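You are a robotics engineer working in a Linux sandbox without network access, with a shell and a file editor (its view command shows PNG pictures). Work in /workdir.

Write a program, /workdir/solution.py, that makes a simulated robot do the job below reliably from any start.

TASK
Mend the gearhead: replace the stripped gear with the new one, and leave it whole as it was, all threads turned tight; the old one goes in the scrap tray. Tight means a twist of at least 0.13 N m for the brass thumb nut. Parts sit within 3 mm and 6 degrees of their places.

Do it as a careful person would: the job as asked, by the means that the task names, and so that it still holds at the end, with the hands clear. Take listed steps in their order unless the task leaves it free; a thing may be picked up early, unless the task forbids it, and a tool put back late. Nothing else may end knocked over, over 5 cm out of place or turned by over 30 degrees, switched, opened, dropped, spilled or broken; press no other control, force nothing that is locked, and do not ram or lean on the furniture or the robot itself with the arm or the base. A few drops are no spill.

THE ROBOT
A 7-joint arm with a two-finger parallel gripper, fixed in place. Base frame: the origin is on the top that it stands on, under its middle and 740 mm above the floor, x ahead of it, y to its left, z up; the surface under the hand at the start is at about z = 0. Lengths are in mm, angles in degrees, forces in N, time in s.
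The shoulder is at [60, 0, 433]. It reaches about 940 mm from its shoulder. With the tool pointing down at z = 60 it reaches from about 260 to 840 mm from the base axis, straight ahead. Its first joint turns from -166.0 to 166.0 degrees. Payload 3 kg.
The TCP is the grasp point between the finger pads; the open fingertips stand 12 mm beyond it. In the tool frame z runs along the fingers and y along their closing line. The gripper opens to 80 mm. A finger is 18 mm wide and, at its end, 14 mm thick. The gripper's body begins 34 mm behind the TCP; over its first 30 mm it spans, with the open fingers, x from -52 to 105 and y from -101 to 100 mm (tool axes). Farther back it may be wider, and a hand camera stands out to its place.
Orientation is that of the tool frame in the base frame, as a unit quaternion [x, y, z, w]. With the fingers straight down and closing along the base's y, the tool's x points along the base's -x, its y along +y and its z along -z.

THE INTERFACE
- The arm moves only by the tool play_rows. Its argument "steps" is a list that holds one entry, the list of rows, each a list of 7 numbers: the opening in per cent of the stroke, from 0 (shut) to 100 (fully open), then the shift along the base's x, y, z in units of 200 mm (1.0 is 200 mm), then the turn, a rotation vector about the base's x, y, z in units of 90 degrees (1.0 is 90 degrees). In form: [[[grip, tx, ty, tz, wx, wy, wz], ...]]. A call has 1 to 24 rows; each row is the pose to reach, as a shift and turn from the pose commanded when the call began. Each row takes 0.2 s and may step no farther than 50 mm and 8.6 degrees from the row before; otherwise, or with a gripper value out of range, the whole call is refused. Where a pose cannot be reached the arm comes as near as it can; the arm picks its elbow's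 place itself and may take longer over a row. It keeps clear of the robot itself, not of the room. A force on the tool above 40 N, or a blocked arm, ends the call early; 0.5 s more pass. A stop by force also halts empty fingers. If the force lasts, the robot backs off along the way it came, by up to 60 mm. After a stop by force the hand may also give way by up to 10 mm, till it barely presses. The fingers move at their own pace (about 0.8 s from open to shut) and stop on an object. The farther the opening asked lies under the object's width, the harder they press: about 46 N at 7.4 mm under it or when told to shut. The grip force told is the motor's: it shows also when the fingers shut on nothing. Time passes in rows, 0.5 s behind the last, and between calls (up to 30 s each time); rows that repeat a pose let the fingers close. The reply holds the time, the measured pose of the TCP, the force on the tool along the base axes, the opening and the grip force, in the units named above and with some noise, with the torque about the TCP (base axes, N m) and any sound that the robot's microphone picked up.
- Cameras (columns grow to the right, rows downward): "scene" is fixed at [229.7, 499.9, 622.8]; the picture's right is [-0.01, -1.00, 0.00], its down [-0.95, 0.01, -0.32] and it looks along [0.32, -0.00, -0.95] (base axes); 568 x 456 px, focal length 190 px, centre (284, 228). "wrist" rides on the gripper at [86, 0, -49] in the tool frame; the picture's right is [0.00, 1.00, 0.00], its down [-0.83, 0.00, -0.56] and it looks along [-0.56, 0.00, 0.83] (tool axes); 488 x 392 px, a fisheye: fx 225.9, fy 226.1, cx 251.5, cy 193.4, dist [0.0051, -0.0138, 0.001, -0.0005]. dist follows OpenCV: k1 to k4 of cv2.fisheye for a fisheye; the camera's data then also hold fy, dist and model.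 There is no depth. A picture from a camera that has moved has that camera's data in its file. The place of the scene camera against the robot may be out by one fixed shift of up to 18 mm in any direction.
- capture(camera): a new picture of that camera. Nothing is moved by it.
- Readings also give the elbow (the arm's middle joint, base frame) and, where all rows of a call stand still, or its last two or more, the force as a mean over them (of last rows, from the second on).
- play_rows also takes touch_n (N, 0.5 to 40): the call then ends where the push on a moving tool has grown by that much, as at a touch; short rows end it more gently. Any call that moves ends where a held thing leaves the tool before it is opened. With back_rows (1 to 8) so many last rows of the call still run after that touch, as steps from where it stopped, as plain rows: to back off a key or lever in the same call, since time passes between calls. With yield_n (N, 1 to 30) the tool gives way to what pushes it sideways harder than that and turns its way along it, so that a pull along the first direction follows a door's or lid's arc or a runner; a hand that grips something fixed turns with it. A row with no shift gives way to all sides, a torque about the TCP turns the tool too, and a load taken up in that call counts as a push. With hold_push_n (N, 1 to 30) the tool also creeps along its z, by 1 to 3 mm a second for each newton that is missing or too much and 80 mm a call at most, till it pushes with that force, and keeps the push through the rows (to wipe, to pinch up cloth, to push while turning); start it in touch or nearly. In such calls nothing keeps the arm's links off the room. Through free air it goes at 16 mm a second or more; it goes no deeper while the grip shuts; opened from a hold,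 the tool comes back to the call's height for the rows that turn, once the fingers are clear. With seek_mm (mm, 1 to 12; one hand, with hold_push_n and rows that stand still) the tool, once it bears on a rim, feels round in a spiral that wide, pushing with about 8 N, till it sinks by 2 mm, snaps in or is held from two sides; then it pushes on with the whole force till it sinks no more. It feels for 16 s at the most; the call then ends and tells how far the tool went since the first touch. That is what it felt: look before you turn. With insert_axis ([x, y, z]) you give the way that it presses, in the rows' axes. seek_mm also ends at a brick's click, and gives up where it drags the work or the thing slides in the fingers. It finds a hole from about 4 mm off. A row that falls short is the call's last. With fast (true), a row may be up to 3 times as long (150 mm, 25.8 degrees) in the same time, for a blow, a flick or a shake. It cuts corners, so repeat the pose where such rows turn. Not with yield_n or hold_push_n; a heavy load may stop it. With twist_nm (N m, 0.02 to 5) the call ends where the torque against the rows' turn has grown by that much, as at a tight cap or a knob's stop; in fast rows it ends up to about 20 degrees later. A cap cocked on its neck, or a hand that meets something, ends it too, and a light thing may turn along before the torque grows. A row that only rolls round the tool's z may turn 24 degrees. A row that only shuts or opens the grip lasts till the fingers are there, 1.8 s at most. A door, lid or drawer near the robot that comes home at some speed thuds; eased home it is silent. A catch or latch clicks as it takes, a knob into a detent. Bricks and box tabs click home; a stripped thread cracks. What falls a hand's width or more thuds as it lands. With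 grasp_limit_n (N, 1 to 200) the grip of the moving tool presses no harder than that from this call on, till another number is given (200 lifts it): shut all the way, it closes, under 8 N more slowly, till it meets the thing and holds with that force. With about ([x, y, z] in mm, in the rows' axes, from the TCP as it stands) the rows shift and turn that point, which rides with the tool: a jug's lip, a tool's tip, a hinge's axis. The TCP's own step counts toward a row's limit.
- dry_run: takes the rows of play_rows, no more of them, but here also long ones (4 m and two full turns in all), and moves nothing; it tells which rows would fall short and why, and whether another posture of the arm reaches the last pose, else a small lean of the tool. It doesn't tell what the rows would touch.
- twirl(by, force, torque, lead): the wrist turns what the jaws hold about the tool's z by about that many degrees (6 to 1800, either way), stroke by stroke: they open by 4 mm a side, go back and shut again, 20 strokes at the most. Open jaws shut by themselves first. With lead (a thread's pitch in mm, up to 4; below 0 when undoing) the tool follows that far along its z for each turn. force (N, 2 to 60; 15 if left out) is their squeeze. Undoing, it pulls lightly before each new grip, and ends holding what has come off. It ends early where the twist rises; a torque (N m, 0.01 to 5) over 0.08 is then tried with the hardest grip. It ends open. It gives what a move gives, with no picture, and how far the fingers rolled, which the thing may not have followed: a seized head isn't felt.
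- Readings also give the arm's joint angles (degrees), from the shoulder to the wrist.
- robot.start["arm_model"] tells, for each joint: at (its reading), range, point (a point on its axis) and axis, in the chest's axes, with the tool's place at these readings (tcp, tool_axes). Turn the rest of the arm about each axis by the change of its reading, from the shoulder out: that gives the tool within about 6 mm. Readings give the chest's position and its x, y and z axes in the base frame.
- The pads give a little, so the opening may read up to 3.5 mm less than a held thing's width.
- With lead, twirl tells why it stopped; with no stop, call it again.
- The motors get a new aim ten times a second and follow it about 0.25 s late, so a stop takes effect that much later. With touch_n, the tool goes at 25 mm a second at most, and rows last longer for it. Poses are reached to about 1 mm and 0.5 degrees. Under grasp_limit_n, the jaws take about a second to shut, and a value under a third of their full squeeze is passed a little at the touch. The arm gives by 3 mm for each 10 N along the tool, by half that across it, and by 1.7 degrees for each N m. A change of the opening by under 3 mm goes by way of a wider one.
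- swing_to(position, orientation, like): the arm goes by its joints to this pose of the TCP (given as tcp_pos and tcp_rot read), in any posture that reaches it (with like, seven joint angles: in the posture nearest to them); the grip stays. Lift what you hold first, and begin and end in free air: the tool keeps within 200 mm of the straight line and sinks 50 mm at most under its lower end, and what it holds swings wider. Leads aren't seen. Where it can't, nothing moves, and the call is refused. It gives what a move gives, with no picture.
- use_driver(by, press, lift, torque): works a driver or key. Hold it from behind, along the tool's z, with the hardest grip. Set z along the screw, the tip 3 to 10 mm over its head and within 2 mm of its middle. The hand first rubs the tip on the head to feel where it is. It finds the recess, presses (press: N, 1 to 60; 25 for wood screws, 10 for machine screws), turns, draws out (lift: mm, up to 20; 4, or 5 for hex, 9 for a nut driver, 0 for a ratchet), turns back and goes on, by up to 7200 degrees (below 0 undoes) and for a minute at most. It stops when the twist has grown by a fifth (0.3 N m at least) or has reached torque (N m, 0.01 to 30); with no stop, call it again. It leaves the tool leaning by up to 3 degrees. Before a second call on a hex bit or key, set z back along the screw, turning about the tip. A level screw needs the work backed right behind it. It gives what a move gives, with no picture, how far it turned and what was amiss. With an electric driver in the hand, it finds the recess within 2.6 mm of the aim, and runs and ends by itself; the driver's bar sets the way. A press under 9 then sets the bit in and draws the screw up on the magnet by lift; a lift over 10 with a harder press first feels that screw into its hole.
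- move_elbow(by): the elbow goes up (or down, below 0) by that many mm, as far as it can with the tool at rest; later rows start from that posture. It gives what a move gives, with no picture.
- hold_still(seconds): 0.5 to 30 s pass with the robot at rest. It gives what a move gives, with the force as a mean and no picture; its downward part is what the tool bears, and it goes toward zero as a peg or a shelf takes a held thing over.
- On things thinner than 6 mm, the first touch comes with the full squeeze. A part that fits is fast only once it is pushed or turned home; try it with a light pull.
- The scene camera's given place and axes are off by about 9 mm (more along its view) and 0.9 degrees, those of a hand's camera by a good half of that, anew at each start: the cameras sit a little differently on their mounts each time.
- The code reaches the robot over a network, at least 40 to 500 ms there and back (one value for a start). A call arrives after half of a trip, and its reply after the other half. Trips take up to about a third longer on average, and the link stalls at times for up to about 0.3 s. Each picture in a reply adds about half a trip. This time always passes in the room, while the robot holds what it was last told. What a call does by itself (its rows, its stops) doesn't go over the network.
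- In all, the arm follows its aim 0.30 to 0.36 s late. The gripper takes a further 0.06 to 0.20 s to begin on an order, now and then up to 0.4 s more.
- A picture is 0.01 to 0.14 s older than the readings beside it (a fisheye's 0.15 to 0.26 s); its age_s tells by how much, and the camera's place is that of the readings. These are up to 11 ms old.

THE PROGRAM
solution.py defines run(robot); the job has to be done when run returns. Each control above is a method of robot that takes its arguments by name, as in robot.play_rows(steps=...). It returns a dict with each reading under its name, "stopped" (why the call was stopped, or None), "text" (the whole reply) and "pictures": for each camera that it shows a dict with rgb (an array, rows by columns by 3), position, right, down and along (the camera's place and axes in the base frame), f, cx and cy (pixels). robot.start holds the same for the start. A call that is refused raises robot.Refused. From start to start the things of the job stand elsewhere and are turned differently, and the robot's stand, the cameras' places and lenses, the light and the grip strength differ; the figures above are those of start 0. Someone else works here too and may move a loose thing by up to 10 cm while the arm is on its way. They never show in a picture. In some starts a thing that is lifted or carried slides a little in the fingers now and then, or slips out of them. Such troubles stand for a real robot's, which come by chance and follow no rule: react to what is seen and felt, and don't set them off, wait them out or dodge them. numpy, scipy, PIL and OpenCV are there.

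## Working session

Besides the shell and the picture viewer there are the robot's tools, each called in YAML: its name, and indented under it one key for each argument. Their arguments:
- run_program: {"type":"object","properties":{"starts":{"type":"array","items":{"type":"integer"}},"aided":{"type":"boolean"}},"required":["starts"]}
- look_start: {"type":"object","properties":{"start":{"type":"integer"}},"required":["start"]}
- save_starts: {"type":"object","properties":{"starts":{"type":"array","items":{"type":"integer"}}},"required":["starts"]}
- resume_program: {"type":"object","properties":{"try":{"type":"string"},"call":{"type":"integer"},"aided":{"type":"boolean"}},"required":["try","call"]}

Start 0 reads:
time_s: 0.0
tcp_pos: [124.8, 507.2, 350.4]
tcp_rot: [0.0, 1.0, 0.0, 0.0]
ft_force: [-0.4, 0.3, 0.3]
torque: [0.02, 0.01, -0.01]
width: 79.6
gripper_force: 0.1
joint angles: [82.0, -0.3, 0.7, 131.7, 0.0, 48.6, 82.7]
elbow: [68.7, 79.6, 748.1]
chest position: [-0.0, 0.0, 433.1]
chest axes: [[1.0, 0.0, 0.0], [0.0, 1.0, 0.0], [0.0, 0.0, 1.0]]
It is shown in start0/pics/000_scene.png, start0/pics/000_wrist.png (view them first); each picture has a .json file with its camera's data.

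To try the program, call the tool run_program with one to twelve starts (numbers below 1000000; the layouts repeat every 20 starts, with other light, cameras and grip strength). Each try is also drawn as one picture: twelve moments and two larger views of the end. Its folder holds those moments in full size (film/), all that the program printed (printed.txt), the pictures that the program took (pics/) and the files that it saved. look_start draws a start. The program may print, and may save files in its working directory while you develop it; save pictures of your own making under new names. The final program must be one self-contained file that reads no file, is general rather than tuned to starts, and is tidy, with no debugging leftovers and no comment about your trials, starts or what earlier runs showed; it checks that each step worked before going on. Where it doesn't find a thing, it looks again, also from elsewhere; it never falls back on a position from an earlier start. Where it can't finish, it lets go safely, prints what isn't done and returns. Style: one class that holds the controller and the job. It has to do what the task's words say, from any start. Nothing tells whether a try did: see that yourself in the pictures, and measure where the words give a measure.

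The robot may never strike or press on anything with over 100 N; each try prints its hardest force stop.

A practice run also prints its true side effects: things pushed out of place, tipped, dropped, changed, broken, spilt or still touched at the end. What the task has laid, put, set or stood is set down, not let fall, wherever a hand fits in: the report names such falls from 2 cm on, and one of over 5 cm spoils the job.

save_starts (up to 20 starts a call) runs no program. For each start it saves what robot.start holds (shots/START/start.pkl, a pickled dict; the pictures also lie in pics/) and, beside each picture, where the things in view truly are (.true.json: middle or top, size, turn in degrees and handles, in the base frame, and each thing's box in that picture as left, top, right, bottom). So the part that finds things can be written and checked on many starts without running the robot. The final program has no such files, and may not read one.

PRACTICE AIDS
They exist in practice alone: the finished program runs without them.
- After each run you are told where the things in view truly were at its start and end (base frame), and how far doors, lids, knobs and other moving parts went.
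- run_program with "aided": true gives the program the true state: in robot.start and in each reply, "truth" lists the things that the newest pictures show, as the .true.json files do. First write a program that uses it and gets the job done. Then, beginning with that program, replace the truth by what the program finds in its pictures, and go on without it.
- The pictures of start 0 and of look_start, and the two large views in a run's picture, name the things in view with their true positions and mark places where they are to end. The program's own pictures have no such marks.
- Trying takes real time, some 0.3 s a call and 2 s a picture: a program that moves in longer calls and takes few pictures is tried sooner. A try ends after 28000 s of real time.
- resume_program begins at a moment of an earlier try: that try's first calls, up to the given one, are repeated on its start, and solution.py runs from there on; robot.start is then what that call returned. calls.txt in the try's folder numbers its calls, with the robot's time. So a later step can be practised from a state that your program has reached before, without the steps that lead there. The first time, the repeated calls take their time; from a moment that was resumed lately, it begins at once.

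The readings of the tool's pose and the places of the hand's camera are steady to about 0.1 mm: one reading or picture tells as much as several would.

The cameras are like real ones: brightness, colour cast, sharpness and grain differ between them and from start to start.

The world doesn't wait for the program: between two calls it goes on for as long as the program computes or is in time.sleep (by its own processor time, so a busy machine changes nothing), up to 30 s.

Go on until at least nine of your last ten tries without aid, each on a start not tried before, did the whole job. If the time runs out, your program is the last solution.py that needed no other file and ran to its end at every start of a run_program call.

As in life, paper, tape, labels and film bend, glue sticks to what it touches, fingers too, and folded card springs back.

```bash
cd /workdir; ls -laR . | head -60; cat start0/pics/*.json; nproc; free -g
```

```text
.:
total 16
drwxr-xr-x  4 agent agent 4096 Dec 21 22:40 .
drwxr-xr-x 22 root  root  4096 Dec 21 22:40 ..
drwxr-xr-x  2 agent agent 4096 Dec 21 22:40 pics
drwxr-xr-x  3 agent agent 4096 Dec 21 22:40 start0

./pics:
total 8
drwxr-xr-x 2 agent agent 4096 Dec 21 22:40 .
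drwxr-xr-x 4 agent agent 4096 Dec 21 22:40 ..

./start0:
total 12
drwxr-xr-x 3 agent agent 4096 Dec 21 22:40 .
drwxr-xr-x 4 agent agent 4096 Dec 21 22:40 ..
drwxr-xr-x 2 agent agent 4096 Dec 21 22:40 pics

./start0/pics:
total 592
drwxr-xr-x 2 agent agent   4096 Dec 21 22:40 .
drwxr-xr-x 3 agent agent   4096 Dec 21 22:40 ..
-rw-r--r-- 1 agent agent    194 Jan  1  1970 000_scene.json
-rw-r--r-- 1 agent agent 347317 Jan  1  1970 000_scene.png
-rw-r--r-- 1 agent agent    265 Jan  1  1970 000_wrist.json
-rw-r--r-- 1 agent agent 237863 Jan  1  1970 000_wrist.png
{"position": [229.7, 499.9, 622.8], "right": [-0.0102, -0.9999, 0.0], "down": [-0.949, 0.0097, -0.3153], "along": [0.3152, -0.0032, -0.949], "f": 190.3, "cx": 284.0, "cy": 228.0, "age_s": 0.051}{"position": [38.7, 507.6, 399.4], "right": [0.0009, 1.0, 0.0004], "down": [0.8271, -0.001, 0.562], "along": [0.562, -0.0001, -0.8271], "f": 225.9, "cx": 251.5, "cy": 193.4, "fy": 226.1, "dist": [0.0051, -0.0138, 0.001, -0.0005], "model": "fisheye", "age_s": 0.162}2
               total        used        free      shared  buff/cache   available
Mem:               3           0           3           0           0           3
Swap:              0           0           0
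```

View /workdir/start0/pics/000_scene.png

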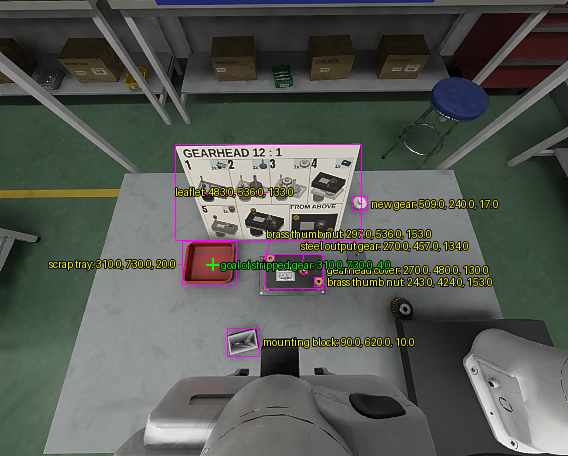

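View /workdir/start0/pics/000_wrist.png

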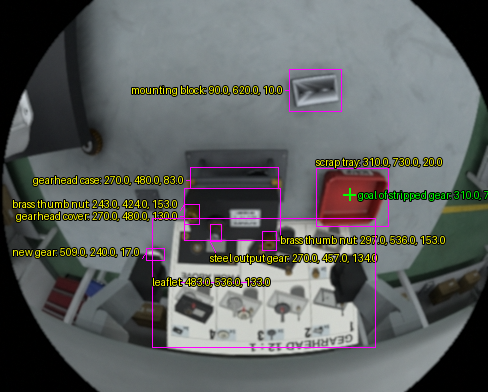

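save_starts:
  starts: [0,1,2,3,4,5,6,7,8,9,10,11,12,13,14,15,16,17,18,19]

```text
shots/0: start.pkl, pics/000_scene.true.json, pics/000_wrist.true.json
shots/1: start.pkl, pics/000_scene.true.json, pics/000_wrist.true.json
shots/2: start.pkl, pics/000_scene.true.json, pics/000_wrist.true.json
shots/3: start.pkl, pics/000_scene.true.json, pics/000_wrist.true.json
shots/4: start.pkl, pics/000_scene.true.json, pics/000_wrist.true.json
shots/5: start.pkl, pics/000_scene.true.json, pics/000_wrist.true.json
shots/6: start.pkl, pics/000_scene.true.json, pics/000_wrist.true.json
shots/7: start.pkl, pics/000_scene.true.json, pics/000_wrist.true.json
shots/8: start.pkl, pics/000_scene.true.json, pics/000_wrist.true.json
shots/9: start.pkl, pics/000_scene.true.json, pics/000_wrist.true.json
shots/10: start.pkl, pics/000_scene.true.json, pics/000_wrist.true.json
shots/11: start.pkl, pics/000_scene.true.json, pics/000_wrist.true.json
shots/12: start.pkl, pics/000_scene.true.json, pics/000_wrist.true.json
shots/13: start.pkl, pics/000_scene.true.json, pics/000_wrist.true.json
shots/14: start.pkl, pics/000_scene.true.json, pics/000_wrist.true.json
shots/15: start.pkl, pics/000_scene.true.json, pics/000_wrist.true.json
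shots/16: start.pkl, pics/000_scene.true.json, pics/000_wrist.true.json
shots/17: start.pkl, pics/000_scene.true.json, pics/000_wrist.true.json
shots/18: start.pkl, pics/000_scene.true.json, pics/000_wrist.true.json
shots/19: start.pkl, pics/000_scene.true.json, pics/000_wrist.true.json
```

```bash
cd /workdir; ls shots/0 shots/0/pics; cat shots/0/pics/000_scene.true.json; echo; cat shots/0/pics/000_wrist.true.json; python3 -c "
import pickle
d=pickle.load(open('shots/0/start.pkl','rb'))
for k,v in d.items():
    if k=='pictures':
        for c,p in v.items(): print(c,{a:(b if a!='rgb' else b.shape) for a,b in p.items()})
    else: print(k,':',v)
"; python3 -c "import cv2,scipy,numpy,sys;print(cv2.__version__,scipy.__version__,numpy.__version__,sys.version)"; pip list 2>/dev/null
```

```text
shots/0:
pics
start.pkl

shots/0/pics:
000_scene.json
000_scene.png
000_scene.true.json
000_wrist.json
000_wrist.png
000_wrist.true.json
{"time_s": 0.0, "things": [{"name": "steel output gear", "centre": [270.0, 457.0, 134.0], "size": [54.0, 54.0, 84.0], "yaw": -90.0, "tilt": 0, "foot_top_z": [93.0, 176.0], "box": [301, 266, 307, 273]}, {"name": "new gear", "centre": [509.0, 240.0, 17.0], "size": [46.0, 46.0, 34.0], "yaw": -29.0, "tilt": 0, "foot_top_z": [0.0, 34.0], "box": [352, 196, 367, 210]}, {"name": "gearhead cover", "centre": [270.0, 480.0, 130.0], "size": [140.0, 80.0, 48.0], "yaw": -90.0, "tilt": 0, "foot_top_z": [106.0, 154.0], "box": [265, 254, 323, 288]}, {"name": "brass thumb nut", "centre": [297.0, 536.0, 153.0], "size": [20.0, 19.0, 24.0], "yaw": -90.0, "tilt": 0, "foot_top_z": [141.0, 165.0], "box": [266, 254, 274, 263]}, {"name": "brass thumb nut", "centre": [243.0, 424.0, 153.0], "size": [20.0, 19.0, 24.0], "yaw": -90.0, "tilt": 0, "foot_top_z": [141.0, 165.0], "box":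 [314, 277, 323, 286]}, {"name": "scrap tray", "top": [310.0, 730.0, 4.0], "size": [124.0, 104.0], "yaw": -90.0}, {"name": "gearhead case", "centre": [270.0, 480.0, 83.0], "size": [140.0, 80.0, 140.0], "yaw": -90.0, "tilt": 0, "foot_top_z": [13.0, 153.0]}, {"name": "mounting block", "centre": [90.0, 620.0, 10.0], "size": [80.0, 50.0, 20.0], "yaw": -77.0, "tilt": 0, "foot_top_z": [0.0, 20.0], "box": [227, 328, 259, 356]}, {"name": "leaflet", "centre": [483.0, 536.0, 133.0], "size": [420.0, 193.0, 265.0], "yaw": -90.0, "tilt": 0, "foot_top_z": [0.0, 265.0], "box": [175, 144, 361, 240]}, {"name": "scrap tray", "centre": [310.0, 730.0, 20.0], "size": [140.0, 120.0, 40.0], "yaw": -90.0, "tilt": 0, "foot_top_z": [0.0, 40.0], "box": [182, 241, 236, 284]}]}
{"time_s": 0.0, "things": [{"name": "steel output gear", "centre": [270.0, 457.0, 134.0], "size": [54.0, 54.0, 84.0], "yaw": -90.0, "tilt": 0, "foot_top_z": [93.0, 176.0], "box": [210, 224, 221, 241]}, {"name": "new gear", "centre": [509.0, 240.0, 17.0], "size": [46.0, 46.0, 34.0], "yaw": -29.0, "tilt": 0, "foot_top_z": [0.0, 34.0], "box": [146, 248, 164, 260]}, {"name": "gearhead cover", "centre": [270.0, 480.0, 130.0], "size": [140.0, 80.0, 48.0], "yaw": -90.0, "tilt": 0, "foot_top_z": [106.0, 154.0], "box": [184, 188, 280, 240]}, {"name": "brass thumb nut", "centre": [297.0, 536.0, 153.0], "size": [20.0, 19.0, 24.0], "yaw": -90.0, "tilt": 0, "foot_top_z": [141.0, 165.0], "box": [262, 231, 276, 250]}, {"name": "brass thumb nut", "centre": [243.0, 424.0, 153.0], "size": [20.0, 19.0, 24.0], "yaw": -90.0, "tilt": 0, "foot_top_z": [141.0, 165.0], "box": [184, 204, 199, 224]}, {"name": "scrap tray", "top": [310.0, 730.0, 4.0], "size": [124.0, 104.0], "yaw": -90.0}, {"name": "gearhead case", "centre": [270.0, 480.0, 83.0], "size":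 [140.0, 80.0, 140.0], "yaw": -90.0, "tilt": 0, "foot_top_z": [13.0, 153.0], "box": [190, 167, 278, 188]}, {"name": "mounting block", "centre": [90.0, 620.0, 10.0], "size": [80.0, 50.0, 20.0], "yaw": -77.0, "tilt": 0, "foot_top_z": [0.0, 20.0], "box": [289, 69, 341, 111]}, {"name": "leaflet", "centre": [483.0, 536.0, 133.0], "size": [420.0, 193.0, 265.0], "yaw": -90.0, "tilt": 0, "foot_top_z": [0.0, 265.0], "box": [152, 218, 375, 347]}, {"name": "scrap tray", "centre": [310.0, 730.0, 20.0], "size": [140.0, 120.0, 40.0], "yaw": -90.0, "tilt": 0, "foot_top_z": [0.0, 40.0], "box": [316, 168, 388, 226]}]}stopped : None
text : time_s: 0.0
tcp_pos: [124.8, 507.2, 350.4]
tcp_rot: [0.0, 1.0, 0.0, 0.0]
ft_force: [-0.4, 0.3, 0.3]
torque: [0.02, 0.01, -0.01]
width: 79.6
gripper_force: 0.1
joint angles: [82.0, -0.3, 0.7, 131.7, 0.0, 48.6, 82.7]
elbow: [68.7, 79.6, 748.1]
chest position: [-0.0, 0.0, 433.1]
chest axes: [[1.0, 0.0, 0.0], [0.0, 1.0, 0.0], [0.0, 0.0, 1.0]]
time_s : 0.0
tcp_pos : [124.8, 507.2, 350.4]
tcp_rot : [0.0, 1.0, 0.0, 0.0]
ft_force : [-0.4, 0.3, 0.3]
torque : [0.02, 0.01, -0.01]
width : 79.6
gripper_force : 0.1
joint angles : [82.0, -0.3, 0.7, 131.7, 0.0, 48.6, 82.7]
elbow : [68.7, 79.6, 748.1]
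chest position : [-0.0, 0.0, 433.1]
chest axes : [[1.0, 0.0, 0.0], [0.0, 1.0, 0.0], [0.0, 0.0, 1.0]]
scene {'position': array([229.7, 499.9, 622.8]), 'right': array([-0.0102, -0.9999,  0.    ]), 'down': array([-0.949 ,  0.0097, -0.3153]), 'along': array([ 0.3152, -0.0032, -0.949 ]), 'f': 190.3, 'cx': 284.0, 'cy': 228.0, 'age_s': 0.051, 'rgb': (456, 568, 3)}
wrist {'position': array([ 38.7, 507.6, 399.4]), 'right': array([9.e-04, 1.e+00, 4.e-04]), 'down': array([ 0.8271, -0.001 ,  0.562 ]), 'along': array([ 5.620e-01, -1.000e-04, -8.271e-01]), 'f': 225.9, 'cx': 251.5, 'cy': 193.4, 'fy': 226.1, 'dist': array([ 0.0051, -0.0138,  0.001 , -0.0005]), 'model': 'fisheye', 'age_s': 0.162, 'rgb': (392, 488, 3)}
arm_model : {'at': [82.01, -0.31, 0.69, 131.73, 0.0, 48.58, 82.7], 'range': [[-164.0, 164.0], [-99.0, 99.0], [-164.0, 164.0], [6.0, 174.0], [-164.0, 164.0], [-33.0, 179.0], [-209.0, 119.0]], 'point': [[60.0, 0.0, 0.0], [60.0, 0.0, 0.0], [59.8, -1.7, 316.0], [70.2, 80.1, 316.5], [113.7, 419.9, 124.3], [113.7, 419.9, 124.3], [124.9, 507.2, 17.3]], 'axis': [[0.0, 0.0, 1.0], [-0.9903, 0.1389, 0.0], [-0.0008, -0.0054, 1.0], [-0.9919, 0.127, -0.0001], [0.0953, 0.7439, -0.6615], [-0.9919, 0.127, 0.0], [0.0, 0.0001, -1.0]], 'slides': [False, False, False, False, False, False, False], 'tcp': [124.9, 507.2, -82.7], 'tool_axes': [[-1.0, 0.0, 0.0], [0.0, 1.0, 0.0001], [0.0, 0.0001, -1.0]]}
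4.12.0 1.16.1 2.3.5 3.13.15 (main, Aug  5 2026, 12:25:43) [GCC 15.3.0]
```

```bash
cd /workdir; python3 -c "
import json,pickle
for s in range(20):
    d=pickle.load(open(f'shots/{s}/start.pkl','rb'))
    print('---',s,d['tcp_pos'],d['tcp_rot'],d['joint angles'],d['chest position'],d['pictures']['scene']['position'],d['pictures']['scene']['f'],d['pictures']['scene']['along'], d['pictures']['wrist']['f'])
    t=json.load(open(f'shots/{s}/pics/000_scene.true.json'))
    for x in t['things']:
        if 'centre' in x: print('   ',x['name'],x['centre'],x['size'],x['yaw'],x['foot_top_z'])
"
python3 -c "
import cv2,numpy as np
for n in ['scene','wrist']:
  for k in range(2):
    ims=[cv2.imread(f'/workdir/shots/{s}/pics/000_{n}.png') for s in range(k*10,k*10+10)]
    ims+= [ims[0]*0]*2
    cv2.imwrite(f'/workdir/m_{n}{k}.png',np.vstack([np.hstack(ims[i*4:i*4+4]) for i in range(3)]))
im=cv2.imread('/workdir/shots/0/pics/000_scene.png')
cv2.imwrite('/workdir/z.png',cv2.resize(im[130:370,160:430],None,fx=5,fy=5,interpolation=cv2.INTER_CUBIC))
"
```

```text
--- 0 [124.8, 507.2, 350.4] [0.0, 1.0, 0.0, 0.0] [82.0, -0.3, 0.7, 131.7, 0.0, 48.6, 82.7] [-0.0, 0.0, 433.1] [229.7 499.9 622.8] 190.3 [ 0.3152 -0.0032 -0.949 ] 225.9
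    steel output gear [270.0, 457.0, 134.0] [54.0, 54.0, 84.0] -90.0 [93.0, 176.0]
    new gear [509.0, 240.0, 17.0] [46.0, 46.0, 34.0] -29.0 [0.0, 34.0]
    gearhead cover [270.0, 480.0, 130.0] [140.0, 80.0, 48.0] -90.0 [106.0, 154.0]
    brass thumb nut [297.0, 536.0, 153.0] [20.0, 19.0, 24.0] -90.0 [141.0, 165.0]
    brass thumb nut [243.0, 424.0, 153.0] [20.0, 19.0, 24.0] -90.0 [141.0, 165.0]
    gearhead case [270.0, 480.0, 83.0] [140.0, 80.0, 140.0] -90.0 [13.0, 153.0]
    mounting block [90.0, 620.0, 10.0] [80.0, 50.0, 20.0] -77.0 [0.0, 20.0]
    leaflet [483.0, 536.0, 133.0] [420.0, 193.0, 265.0] -90.0 [0.0, 265.0]
    scrap tray [310.0, 730.0, 20.0] [140.0, 120.0, 40.0] -90.0 [0.0, 40.0]
--- 1 [-84.0, 403.2, 416.6] [0.0, 1.0, 0.0, 0.0] [91.8, -20.6, 17.0, 141.7, 7.0, 58.2, 104.1] [-0.1, 0.2, 433.2] [385.6 501.4 784.8] 259.7 [-0.4664  0.0442 -0.8835] 225.9
    steel output gear [270.0, 407.0, 134.0] [54.0, 54.0, 84.0] -90.0 [93.0, 176.0]
    new gear [378.0, 393.0, 17.0] [46.0, 46.0, 34.0] 160.0 [0.0, 34.0]
    gearhead cover [270.0, 430.0, 130.0] [140.0, 80.0, 48.0] -90.0 [106.0, 154.0]
    brass thumb nut [297.0, 486.0, 153.0] [20.0, 19.0, 24.0] -90.0 [141.0, 165.0]
    brass thumb nut [243.0, 374.0, 153.0] [20.0, 19.0, 24.0] -90.0 [141.0, 165.0]
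--- 2 [292.8, -315.1, 371.3] [0.0, 1.0, 0.0, 0.0] [-53.4, -22.8, -0.1, 151.8, -0.1, 50.9, -53.5] [0.2, 0.1, 433.1] [ 413.6 -487.2  787.6] 214.6 [ 0.4415  0.4162 -0.7948] 225.9
    steel output gear [357.0, -270.0, 134.0] [54.0, 54.0, 84.0] -180.0 [93.0, 176.0]
    new gear [320.0, -124.0, 17.0] [46.0, 46.0, 34.0] 149.0 [0.0, 34.0]
    gearhead cover [380.0, -270.0, 130.0] [140.0, 80.0, 48.0] 180.0 [106.0, 154.0]
    brass thumb nut [436.0, -297.0, 153.0] [20.0, 19.0, 24.0] -180.0 [141.0, 165.0]
    brass thumb nut [324.0, -243.0, 153.0] [20.0, 19.0, 24.0] -180.0 [141.0, 165.0]
    gearhead case [380.0, -270.0, 83.0] [140.0, 80.0, 140.0] -180.0 [13.0, 153.0]
    leaflet [499.0, -506.0, 133.0] [420.0, 193.0, 265.0] -174.0 [0.0, 265.0]
--- 3 [409.9, 259.6, 402.0] [0.0, 1.0, 0.0, 0.0] [49.1, -17.7, -12.1, 141.9, -4.4, 55.5, 40.0] [0.1, -0.2, 433.1] [413.2 634.1 789.2] 217.0 [ 0.4267 -0.5151 -0.7434] 225.9
    steel output gear [493.0, 220.0, 134.0] [54.0, 54.0, 84.0] 0.0 [93.0, 176.0]
    new gear [689.0, 122.0, 17.0] [46.0, 46.0, 34.0] 161.0 [0.0, 34.0]
    gearhead cover [470.0, 220.0, 130.0] [140.0, 80.0, 48.0] 0.0 [106.0, 154.0]
    brass thumb nut [414.0, 247.0, 153.0] [20.0, 19.0, 24.0] 0.0 [141.0, 165.0]
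    brass thumb nut [526.0, 193.0, 153.0] [20.0, 19.0, 24.0] 0.0 [141.0, 165.0]
    gearhead case [470.0, 220.0, 83.0] [140.0, 80.0, 140.0] 0.0 [13.0, 153.0]
    leaflet [535.0, 469.0, 133.0] [420.0, 193.0, 265.0] 2.0 [0.0, 265.0]
    scrap tray [220.0, 260.0, 20.0] [140.0, 120.0, 40.0] 0.0 [0.0, 40.0]
--- 4 [495.5, 155.6, 325.2] [0.0, 1.0, 0.0, 0.0] [17.1, -5.6, 2.5, 142.4, 0.4, 43.2, 19.4] [0.1, 0.1, 433.0] [ 69.5 498.5 788.3] 281.3 [ 0.6333 -0.0483 -0.7724] 225.9
    steel output gear [320.0, 407.0, 134.0] [54.0, 54.0, 84.0] -90.0 [93.0, 176.0]
    new gear [267.0, 262.0, 17.0] [46.0, 46.0, 34.0] 131.0 [0.0, 34.0]
    gearhead cover [320.0, 430.0, 130.0] [140.0, 80.0, 48.0] -90.0 [106.0, 154.0]
    brass thumb nut [347.0, 486.0, 153.0] [20.0, 19.0, 24.0] -90.0 [141.0, 165.0]
    brass thumb nut [293.0, 374.0, 153.0] [20.0, 19.0, 24.0] -90.0 [141.0, 165.0]
    leaflet [537.0, 348.0, 133.0] [420.0, 193.0, 265.0] -93.0 [0.0, 265.0]
    dirty worm wheel [220.0, 110.0, 14.0] [62.0, 59.0, 28.0] -77.0 [0.0, 28.0]
    gearhead case [320.0, 430.0, 83.0] [140.0, 80.0, 140.0] -90.0 [13.0, 153.0]
--- 5 [407.1, 263.6, 418.5] [0.0, 1.0, 0.0, 0.0] [44.5, -18.5, -6.9, 140.3, -2.6, 58.1, 39.3] [-0.1, -0.1, 433.0] [ 69.1 491.7 629.4] 231.6 [ 0.6219 -0.2712 -0.7347] 225.9
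    steel output gear [320.0, 357.0, 134.0] [54.0, 54.0, 84.0] -90.0 [93.0, 176.0]
    new gear [140.0, 403.0, 17.0] [46.0, 46.0, 34.0] -42.0 [0.0, 34.0]
    gearhead cover [320.0, 380.0, 130.0] [140.0, 80.0, 48.0] -90.0 [106.0, 154.0]
    brass thumb nut [347.0, 436.0, 153.0] [20.0, 19.0, 24.0] -90.0 [141.0, 165.0]
    brass thumb nut [293.0, 324.0, 153.0] [20.0, 19.0, 24.0] -90.0 [141.0, 165.0]
    gearhead case [320.0, 380.0, 83.0] [140.0, 80.0, 140.0] -90.0 [13.0, 153.0]
    leaflet [580.0, 427.0, 133.0] [420.0, 193.0, 265.0] -90.0 [0.0, 265.0]
--- 6 [411.9, 177.1, 384.6] [0.0, 1.0, 0.0, 0.0] [24.6, -23.6, 2.2, 150.4, 1.1, 53.2, 25.9] [-0.2, -0.1, 433.0] [ 71.7 490.8 632.2] 223.9 [ 0.7055 -0.2981 -0.6429] 225.9
    steel output gear [320.0, 457.0, 134.0] [54.0, 54.0, 84.0] -90.0 [93.0, 176.0]
    new gear [399.0, 318.0, 18.0] [46.0, 46.0, 34.0] -73.0 [-14.0, 50.0]
    gearhead cover [320.0, 480.0, 130.0] [140.0, 80.0, 48.0] -90.0 [106.0, 154.0]
    brass thumb nut [347.0, 536.0, 153.0] [20.0, 19.0, 24.0] -90.0 [141.0, 165.0]
    brass thumb nut [293.0, 424.0, 153.0] [20.0, 19.0, 24.0] -90.0 [141.0, 165.0]
    dirty worm wheel [220.0, 160.0, 14.0] [62.0, 59.0, 28.0] -77.0 [0.0, 28.0]
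    leaflet [576.0, 426.0, 133.0] [420.0, 193.0, 265.0] -88.0 [0.0, 265.0]
--- 7 [73.8, 535.9, 360.3] [0.0, 1.0, 0.0, 0.0] [88.6, 2.8, 0.0, 126.2, 0.0, 51.0, 88.5] [-0.0, -0.2, 433.1] [382.5 504.5 627.1] 255.9 [-0.5682  0.1439 -0.8102] 225.9
    steel output gear [220.0, 457.0, 134.0] [54.0, 54.0, 84.0] -90.0 [93.0, 176.0]
    new gear [332.0, 577.0, 17.0] [46.0, 46.0, 34.0] -176.0 [0.0, 34.0]
    gearhead cover [220.0, 480.0, 130.0] [140.0, 80.0, 48.0] -90.0 [106.0, 154.0]
    brass thumb nut [247.0, 536.0, 153.0] [20.0, 19.0, 24.0] -90.0 [141.0, 165.0]
    brass thumb nut [193.0, 424.0, 153.0] [20.0, 19.0, 24.0] -90.0 [141.0, 165.0]
    gearhead case [220.0, 480.0, 83.0] [140.0, 80.0, 140.0] -90.0 [13.0, 153.0]
    mounting block [40.0, 620.0, 10.0] [80.0, 50.0, 20.0] -77.0 [0.0, 20.0]
    scrap tray [260.0, 730.0, 20.0] [140.0, 120.0, 40.0] -90.0 [0.0, 40.0]
--- 8 [416.3, -151.1, 419.7] [0.0, 1.0, 0.0, 0.0] [-21.7, -27.7, -1.2, 148.3, -0.7, 59.4, -22.5] [-0.0, 0.0, 433.0] [406.9 482.  788. ] 269.1 [ 0.2233 -0.5846 -0.7799] 225.9
    steel output gear [478.0, 26.0, 134.0] [54.0, 54.0, 84.0] -135.0 [93.0, 176.0]
    new gear [395.0, 160.0, 17.0] [46.0, 46.0, 34.0] 84.0 [0.0, 34.0]
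    gearhead cover [495.0, 43.0, 130.0] [140.0, 80.0, 48.0] -135.0 [106.0, 154.0]
    brass thumb nut [554.0, 63.0, 153.0] [20.0, 19.0, 24.0] -135.0 [141.0, 165.0]
    brass thumb nut [436.0, 22.0, 153.0] [20.0, 19.0, 24.0] -135.0 [141.0, 165.0]
    leaflet [642.0, -120.0, 133.0] [420.0, 193.0, 265.0] -135.0 [0.0, 265.0]
    gearhead case [495.0, 43.0, 83.0] [140.0, 80.0, 140.0] -135.0 [13.0, 153.0]
--- 9 [335.6, 314.3, 399.1] [0.0, 1.0, 0.0, 0.0] [47.5, -20.3, 1.2, 145.2, 0.5, 55.1, 48.4] [0.1, 0.1, 433.0] [232.2 489.5 625.8] 190.3 [ 0.396  -0.3418 -0.8523] 225.9
    steel output gear [270.0, 457.0, 134.0] [54.0, 54.0, 84.0] -90.0 [93.0, 176.0]
    new gear [379.0, 404.0, 17.0] [46.0, 46.0, 34.0] -127.0 [0.0, 34.0]
    gearhead cover [270.0, 480.0, 130.0] [140.0, 80.0, 48.0] -90.0 [106.0, 154.0]
    brass thumb nut [297.0, 536.0, 153.0] [20.0, 19.0, 24.0] -90.0 [141.0, 165.0]
    brass thumb nut [243.0, 424.0, 153.0] [20.0, 19.0, 24.0] -90.0 [141.0, 165.0]
    gearhead case [270.0, 480.0, 83.0] [140.0, 80.0, 140.0] -90.0 [13.0, 153.0]
    leaflet [534.0, 492.0, 133.0] [420.0, 193.0, 265.0] -90.0 [0.0, 265.0]
    dirty worm wheel [170.0, 160.0, 14.0] [62.0, 59.0, 28.0] -77.0 [0.0, 28.0]
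--- 10 [131.6, 523.7, 371.1] [0.0, 1.0, 0.0, 0.0] [82.1, 0.7, 0.1, 127.1, 0.0, 52.2, 82.2] [-0.1, -0.1, 433.1] [211.2 646.  622.8] 217.4 [-0.2869 -0.1281 -0.9494] 225.9
    steel output gear [270.0, 407.0, 134.0] [54.0, 54.0, 84.0] -90.0 [93.0, 176.0]
    new gear [263.0, 153.0, 17.0] [46.0, 46.0, 34.0] -99.0 [0.0, 34.0]
    gearhead cover [270.0, 430.0, 130.0] [140.0, 80.0, 48.0] -90.0 [106.0, 154.0]
    brass thumb nut [297.0, 486.0, 153.0] [20.0, 19.0, 24.0] -90.0 [141.0, 165.0]
    brass thumb nut [243.0, 374.0, 153.0] [20.0, 19.0, 24.0] -90.0 [141.0, 165.0]
    gearhead case [270.0, 430.0, 83.0] [140.0, 80.0, 140.0] -90.0 [13.0, 153.0]
    mounting block [90.0, 570.0, 10.0] [80.0, 50.0, 20.0] -77.0 [0.0, 20.0]
    scrap tray [310.0, 680.0, 20.0] [140.0, 120.0, 40.0] -90.0 [0.0, 40.0]
--- 11 [516.3, -22.8, 344.7] [0.0, 1.0, 0.0, 0.0] [0.6, -8.6, -3.5, 142.3, -0.7, 46.2, -2.4] [0.0, -0.2, 433.0] [236.4 485.5 790.4] 256.2 [ 0.5326 -0.471  -0.7032] 225.9
    steel output gear [514.0, 132.0, 134.0] [54.0, 54.0, 84.0] -135.0 [93.0, 176.0]
    new gear [430.0, 279.0, 17.0] [46.0, 46.0, 34.0] 101.0 [0.0, 34.0]
    gearhead cover [530.0, 149.0, 130.0] [140.0, 80.0, 48.0] -135.0 [106.0, 154.0]
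    brass thumb nut [589.0, 169.0, 153.0] [20.0, 19.0, 24.0] -135.0 [141.0, 165.0]
    brass thumb nut [472.0, 128.0, 153.0] [20.0, 19.0, 24.0] -135.0 [141.0, 165.0]
    leaflet [646.0, -36.0, 133.0] [420.0, 193.0, 265.0] -137.0 [0.0, 265.0]
    gearhead case [530.0, 149.0, 83.0] [140.0, 80.0, 140.0] -135.0 [13.0, 153.0]
    dirty worm wheel [233.0, -7.0, 14.0] [62.0, 59.0, 28.0] -122.0 [0.0, 28.0]
--- 12 [19.4, 489.9, 396.1] [0.0, 1.0, 0.0, 0.0] [50.0, -10.1, 43.7, 132.3, 8.4, 55.4, 88.4] [0.0, 0.1, 433.0] [390.8 502.5 782.7] 228.1 [-0.2962  0.0818 -0.9516] 225.9
    steel output gear [270.0, 457.0, 134.0] [54.0, 54.0, 84.0] -90.0 [93.0, 176.0]
    new gear [396.0, 356.0, 17.0] [46.0, 46.0, 34.0] -122.0 [0.0, 34.0]
    gearhead cover [270.0, 480.0, 130.0] [140.0, 80.0, 48.0] -90.0 [106.0, 154.0]
    brass thumb nut [297.0, 536.0, 153.0] [20.0, 19.0, 24.0] -90.0 [141.0, 165.0]
    brass thumb nut [243.0, 424.0, 153.0] [20.0, 19.0, 24.0] -90.0 [141.0, 165.0]
    gearhead case [270.0, 480.0, 83.0] [140.0, 80.0, 140.0] -90.0 [13.0, 153.0]
    mounting block [90.0, 620.0, 10.0] [80.0, 50.0, 20.0] -77.0 [0.0, 20.0]
--- 13 [475.7, 95.4, 424.7] [0.0, 1.0, 0.0, 0.0] [10.7, -20.5, 2.1, 141.4, 0.9, 59.2, 12.2] [-0.1, 0.0, 433.0] [231.  629.  792.4] 251.6 [ 0.3566 -0.6825 -0.638 ] 225.9
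    steel output gear [478.0, 26.0, 134.0] [54.0, 54.0, 84.0] -135.0 [93.0, 176.0]
    new gear [267.0, -51.0, 17.0] [46.0, 46.0, 34.0] 20.0 [0.0, 34.0]
    gearhead cover [495.0, 43.0, 130.0] [140.0, 80.0, 48.0] -135.0 [106.0, 154.0]
    brass thumb nut [554.0, 63.0, 153.0] [20.0, 19.0, 24.0] -135.0 [141.0, 165.0]
    brass thumb nut [436.0, 22.0, 153.0] [20.0, 19.0, 24.0] -135.0 [141.0, 165.0]
    gearhead case [495.0, 43.0, 83.0] [140.0, 80.0, 140.0] -135.0 [13.0, 153.0]
    mounting block [467.0, 269.0, 10.0] [80.0, 50.0, 20.0] -122.0 [0.0, 20.0]
--- 14 [-190.0, 452.3, 348.4] [-0.001, 1.0, 0.0, -0.001] [118.8, 0.7, 0.1, 130.8, 0.1, 48.5, 118.7] [-0.1, 0.1, 433.0] [389.2 491.3 784.5] 263.0 [-0.3503 -0.2825 -0.893 ] 225.9
    steel output gear [170.0, 457.0, 134.0] [54.0, 54.0, 84.0] -90.0 [93.0, 176.0]
    new gear [325.0, 229.0, 17.0] [46.0, 46.0, 34.0] -131.0 [0.0, 34.0]
    gearhead cover [170.0, 480.0, 130.0] [140.0, 80.0, 48.0] -90.0 [106.0, 154.0]
    brass thumb nut [197.0, 536.0, 153.0] [20.0, 19.0, 24.0] -90.0 [141.0, 165.0]
    brass thumb nut [143.0, 424.0, 153.0] [20.0, 19.0, 24.0] -90.0 [141.0, 165.0]
    mounting block [-10.0, 620.0, 10.0] [80.0, 50.0, 20.0] -77.0 [0.0, 20.0]
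--- 15 [403.9, 325.4, 383.0] [0.0, 1.0, 0.0, 0.0] [40.1, -9.3, 3.2, 136.7, 0.7, 52.5, 42.9] [-0.1, 0.0, 433.0] [226.  496.1 782. ] 288.0 [ 0.196  -0.1278 -0.9722] 225.9
    steel output gear [270.0, 407.0, 134.0] [54.0, 54.0, 84.0] -90.0 [93.0, 176.0]
    new gear [206.0, 258.0, 17.0] [46.0, 46.0, 34.0] -13.0 [0.0, 34.0]
    gearhead cover [270.0, 430.0, 130.0] [140.0, 80.0, 48.0] -90.0 [106.0, 154.0]
    brass thumb nut [297.0, 486.0, 153.0] [20.0, 19.0, 24.0] -90.0 [141.0, 165.0]
    brass thumb nut [243.0, 374.0, 153.0] [20.0, 19.0, 24.0] -90.0 [141.0, 165.0]
    leaflet [511.0, 354.0, 133.0] [420.0, 193.0, 265.0] -84.0 [0.0, 265.0]
    gearhead case [270.0, 430.0, 83.0] [140.0, 80.0, 140.0] -90.0 [13.0, 153.0]
--- 16 [486.0, -60.9, 318.7] [0.0, 1.0, 0.0, 0.0] [8.0, -10.5, -16.5, 148.5, -4.5, 41.6, -4.9] [-0.0, -0.2, 433.1] [411.4 638.2 786. ] 268.4 [ 0.37   -0.3825 -0.8467] 225.9
    steel output gear [493.0, 320.0, 134.0] [54.0, 54.0, 84.0] 0.0 [93.0, 176.0]
    new gear [610.0, 245.0, 17.0] [46.0, 46.0, 34.0] 3.0 [0.0, 34.0]
    gearhead cover [470.0, 320.0, 130.0] [140.0, 80.0, 48.0] 0.0 [106.0, 154.0]
    brass thumb nut [414.0, 347.0, 153.0] [20.0, 19.0, 24.0] 0.0 [141.0, 165.0]
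    brass thumb nut [526.0, 293.0, 153.0] [20.0, 19.0, 24.0] 0.0 [141.0, 165.0]
    mounting block [330.0, 140.0, 10.0] [80.0, 50.0, 20.0] 13.0 [0.0, 20.0]
--- 17 [115.0, 441.7, 323.0] [0.0, 1.0, 0.0, 0.0] [75.4, -8.2, 7.6, 145.6, 1.6, 42.5, 81.7] [0.1, 0.1, 433.1] [ 56.9 632.4 627.7] 221.2 [ 0.2245 -0.5717 -0.7891] 225.9
    steel output gear [320.0, 407.0, 134.0] [54.0, 54.0, 84.0] -90.0 [93.0, 176.0]
    new gear [535.0, 142.0, 17.0] [46.0, 46.0, 34.0] -22.0 [0.0, 34.0]
    gearhead cover [320.0, 430.0, 130.0] [140.0, 80.0, 48.0] -90.0 [106.0, 154.0]
    brass thumb nut [347.0, 486.0, 153.0] [20.0, 19.0, 24.0] -90.0 [141.0, 165.0]
    brass thumb nut [293.0, 374.0, 153.0] [20.0, 19.0, 24.0] -90.0 [141.0, 165.0]
    gearhead case [320.0, 430.0, 83.0] [140.0, 80.0, 140.0] -90.0 [13.0, 153.0]
    mounting block [140.0, 570.0, 10.0] [80.0, 50.0, 20.0] -77.0 [0.0, 20.0]
--- 18 [308.8, -310.0, 398.7] [0.0, 1.0, 0.0, 0.0] [-51.1, -24.1, -0.2, 148.6, -0.1, 55.5, -51.2] [-0.0, 0.1, 433.0] [  72.6 -645.7  791.6] 233.6 [ 0.7337  0.138  -0.6653] 225.9
    steel output gear [456.0, -320.0, 134.0] [54.0, 54.0, 84.0] 180.0 [93.0, 176.0]
    new gear [249.0, -213.0, 17.0] [46.0, 46.0, 34.0] -8.0 [0.0, 34.0]
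    gearhead cover [480.0, -320.0, 130.0] [140.0, 80.0, 48.0] 180.0 [106.0, 154.0]
    brass thumb nut [536.0, -347.0, 153.0] [20.0, 19.0, 24.0] 180.0 [141.0, 165.0]
    brass thumb nut [424.0, -293.0, 153.0] [20.0, 19.0, 24.0] 180.0 [141.0, 165.0]
    gearhead case [480.0, -320.0, 83.0] [140.0, 80.0, 140.0] 180.0 [13.0, 153.0]
    leaflet [425.0, -571.0, 133.0] [420.0, 193.0, 265.0] -176.0 [0.0, 265.0]
    dirty worm wheel [160.0, -220.0, 14.0] [62.0, 59.0, 28.0] -167.0 [0.0, 28.0]
--- 19 [-83.7, 468.2, 376.7] [0.0, 1.0, 0.0, 0.0] [46.2, -12.1, 59.6, 133.9, 13.0, 53.0, 97.3] [-0.0, 0.1, 432.9] [214.7 644.9 782.1] 222.8 [-0.1705 -0.1648 -0.9715] 225.9
    steel output gear [270.0, 457.0, 134.0] [54.0, 54.0, 84.0] -90.0 [93.0, 176.0]
    new gear [312.0, 143.0, 17.0] [46.0, 46.0, 34.0] 43.0 [0.0, 34.0]
    gearhead cover [270.0, 480.0, 130.0] [140.0, 80.0, 48.0] -90.0 [106.0, 154.0]
    brass thumb nut [297.0, 536.0, 153.0] [20.0, 19.0, 24.0] -90.0 [141.0, 165.0]
    brass thumb nut [243.0, 424.0, 153.0] [20.0, 19.0, 24.0] -90.0 [141.0, 165.0]
    mounting block [90.0, 620.0, 10.0] [80.0, 50.0, 20.0] -77.0 [0.0, 20.0]
```

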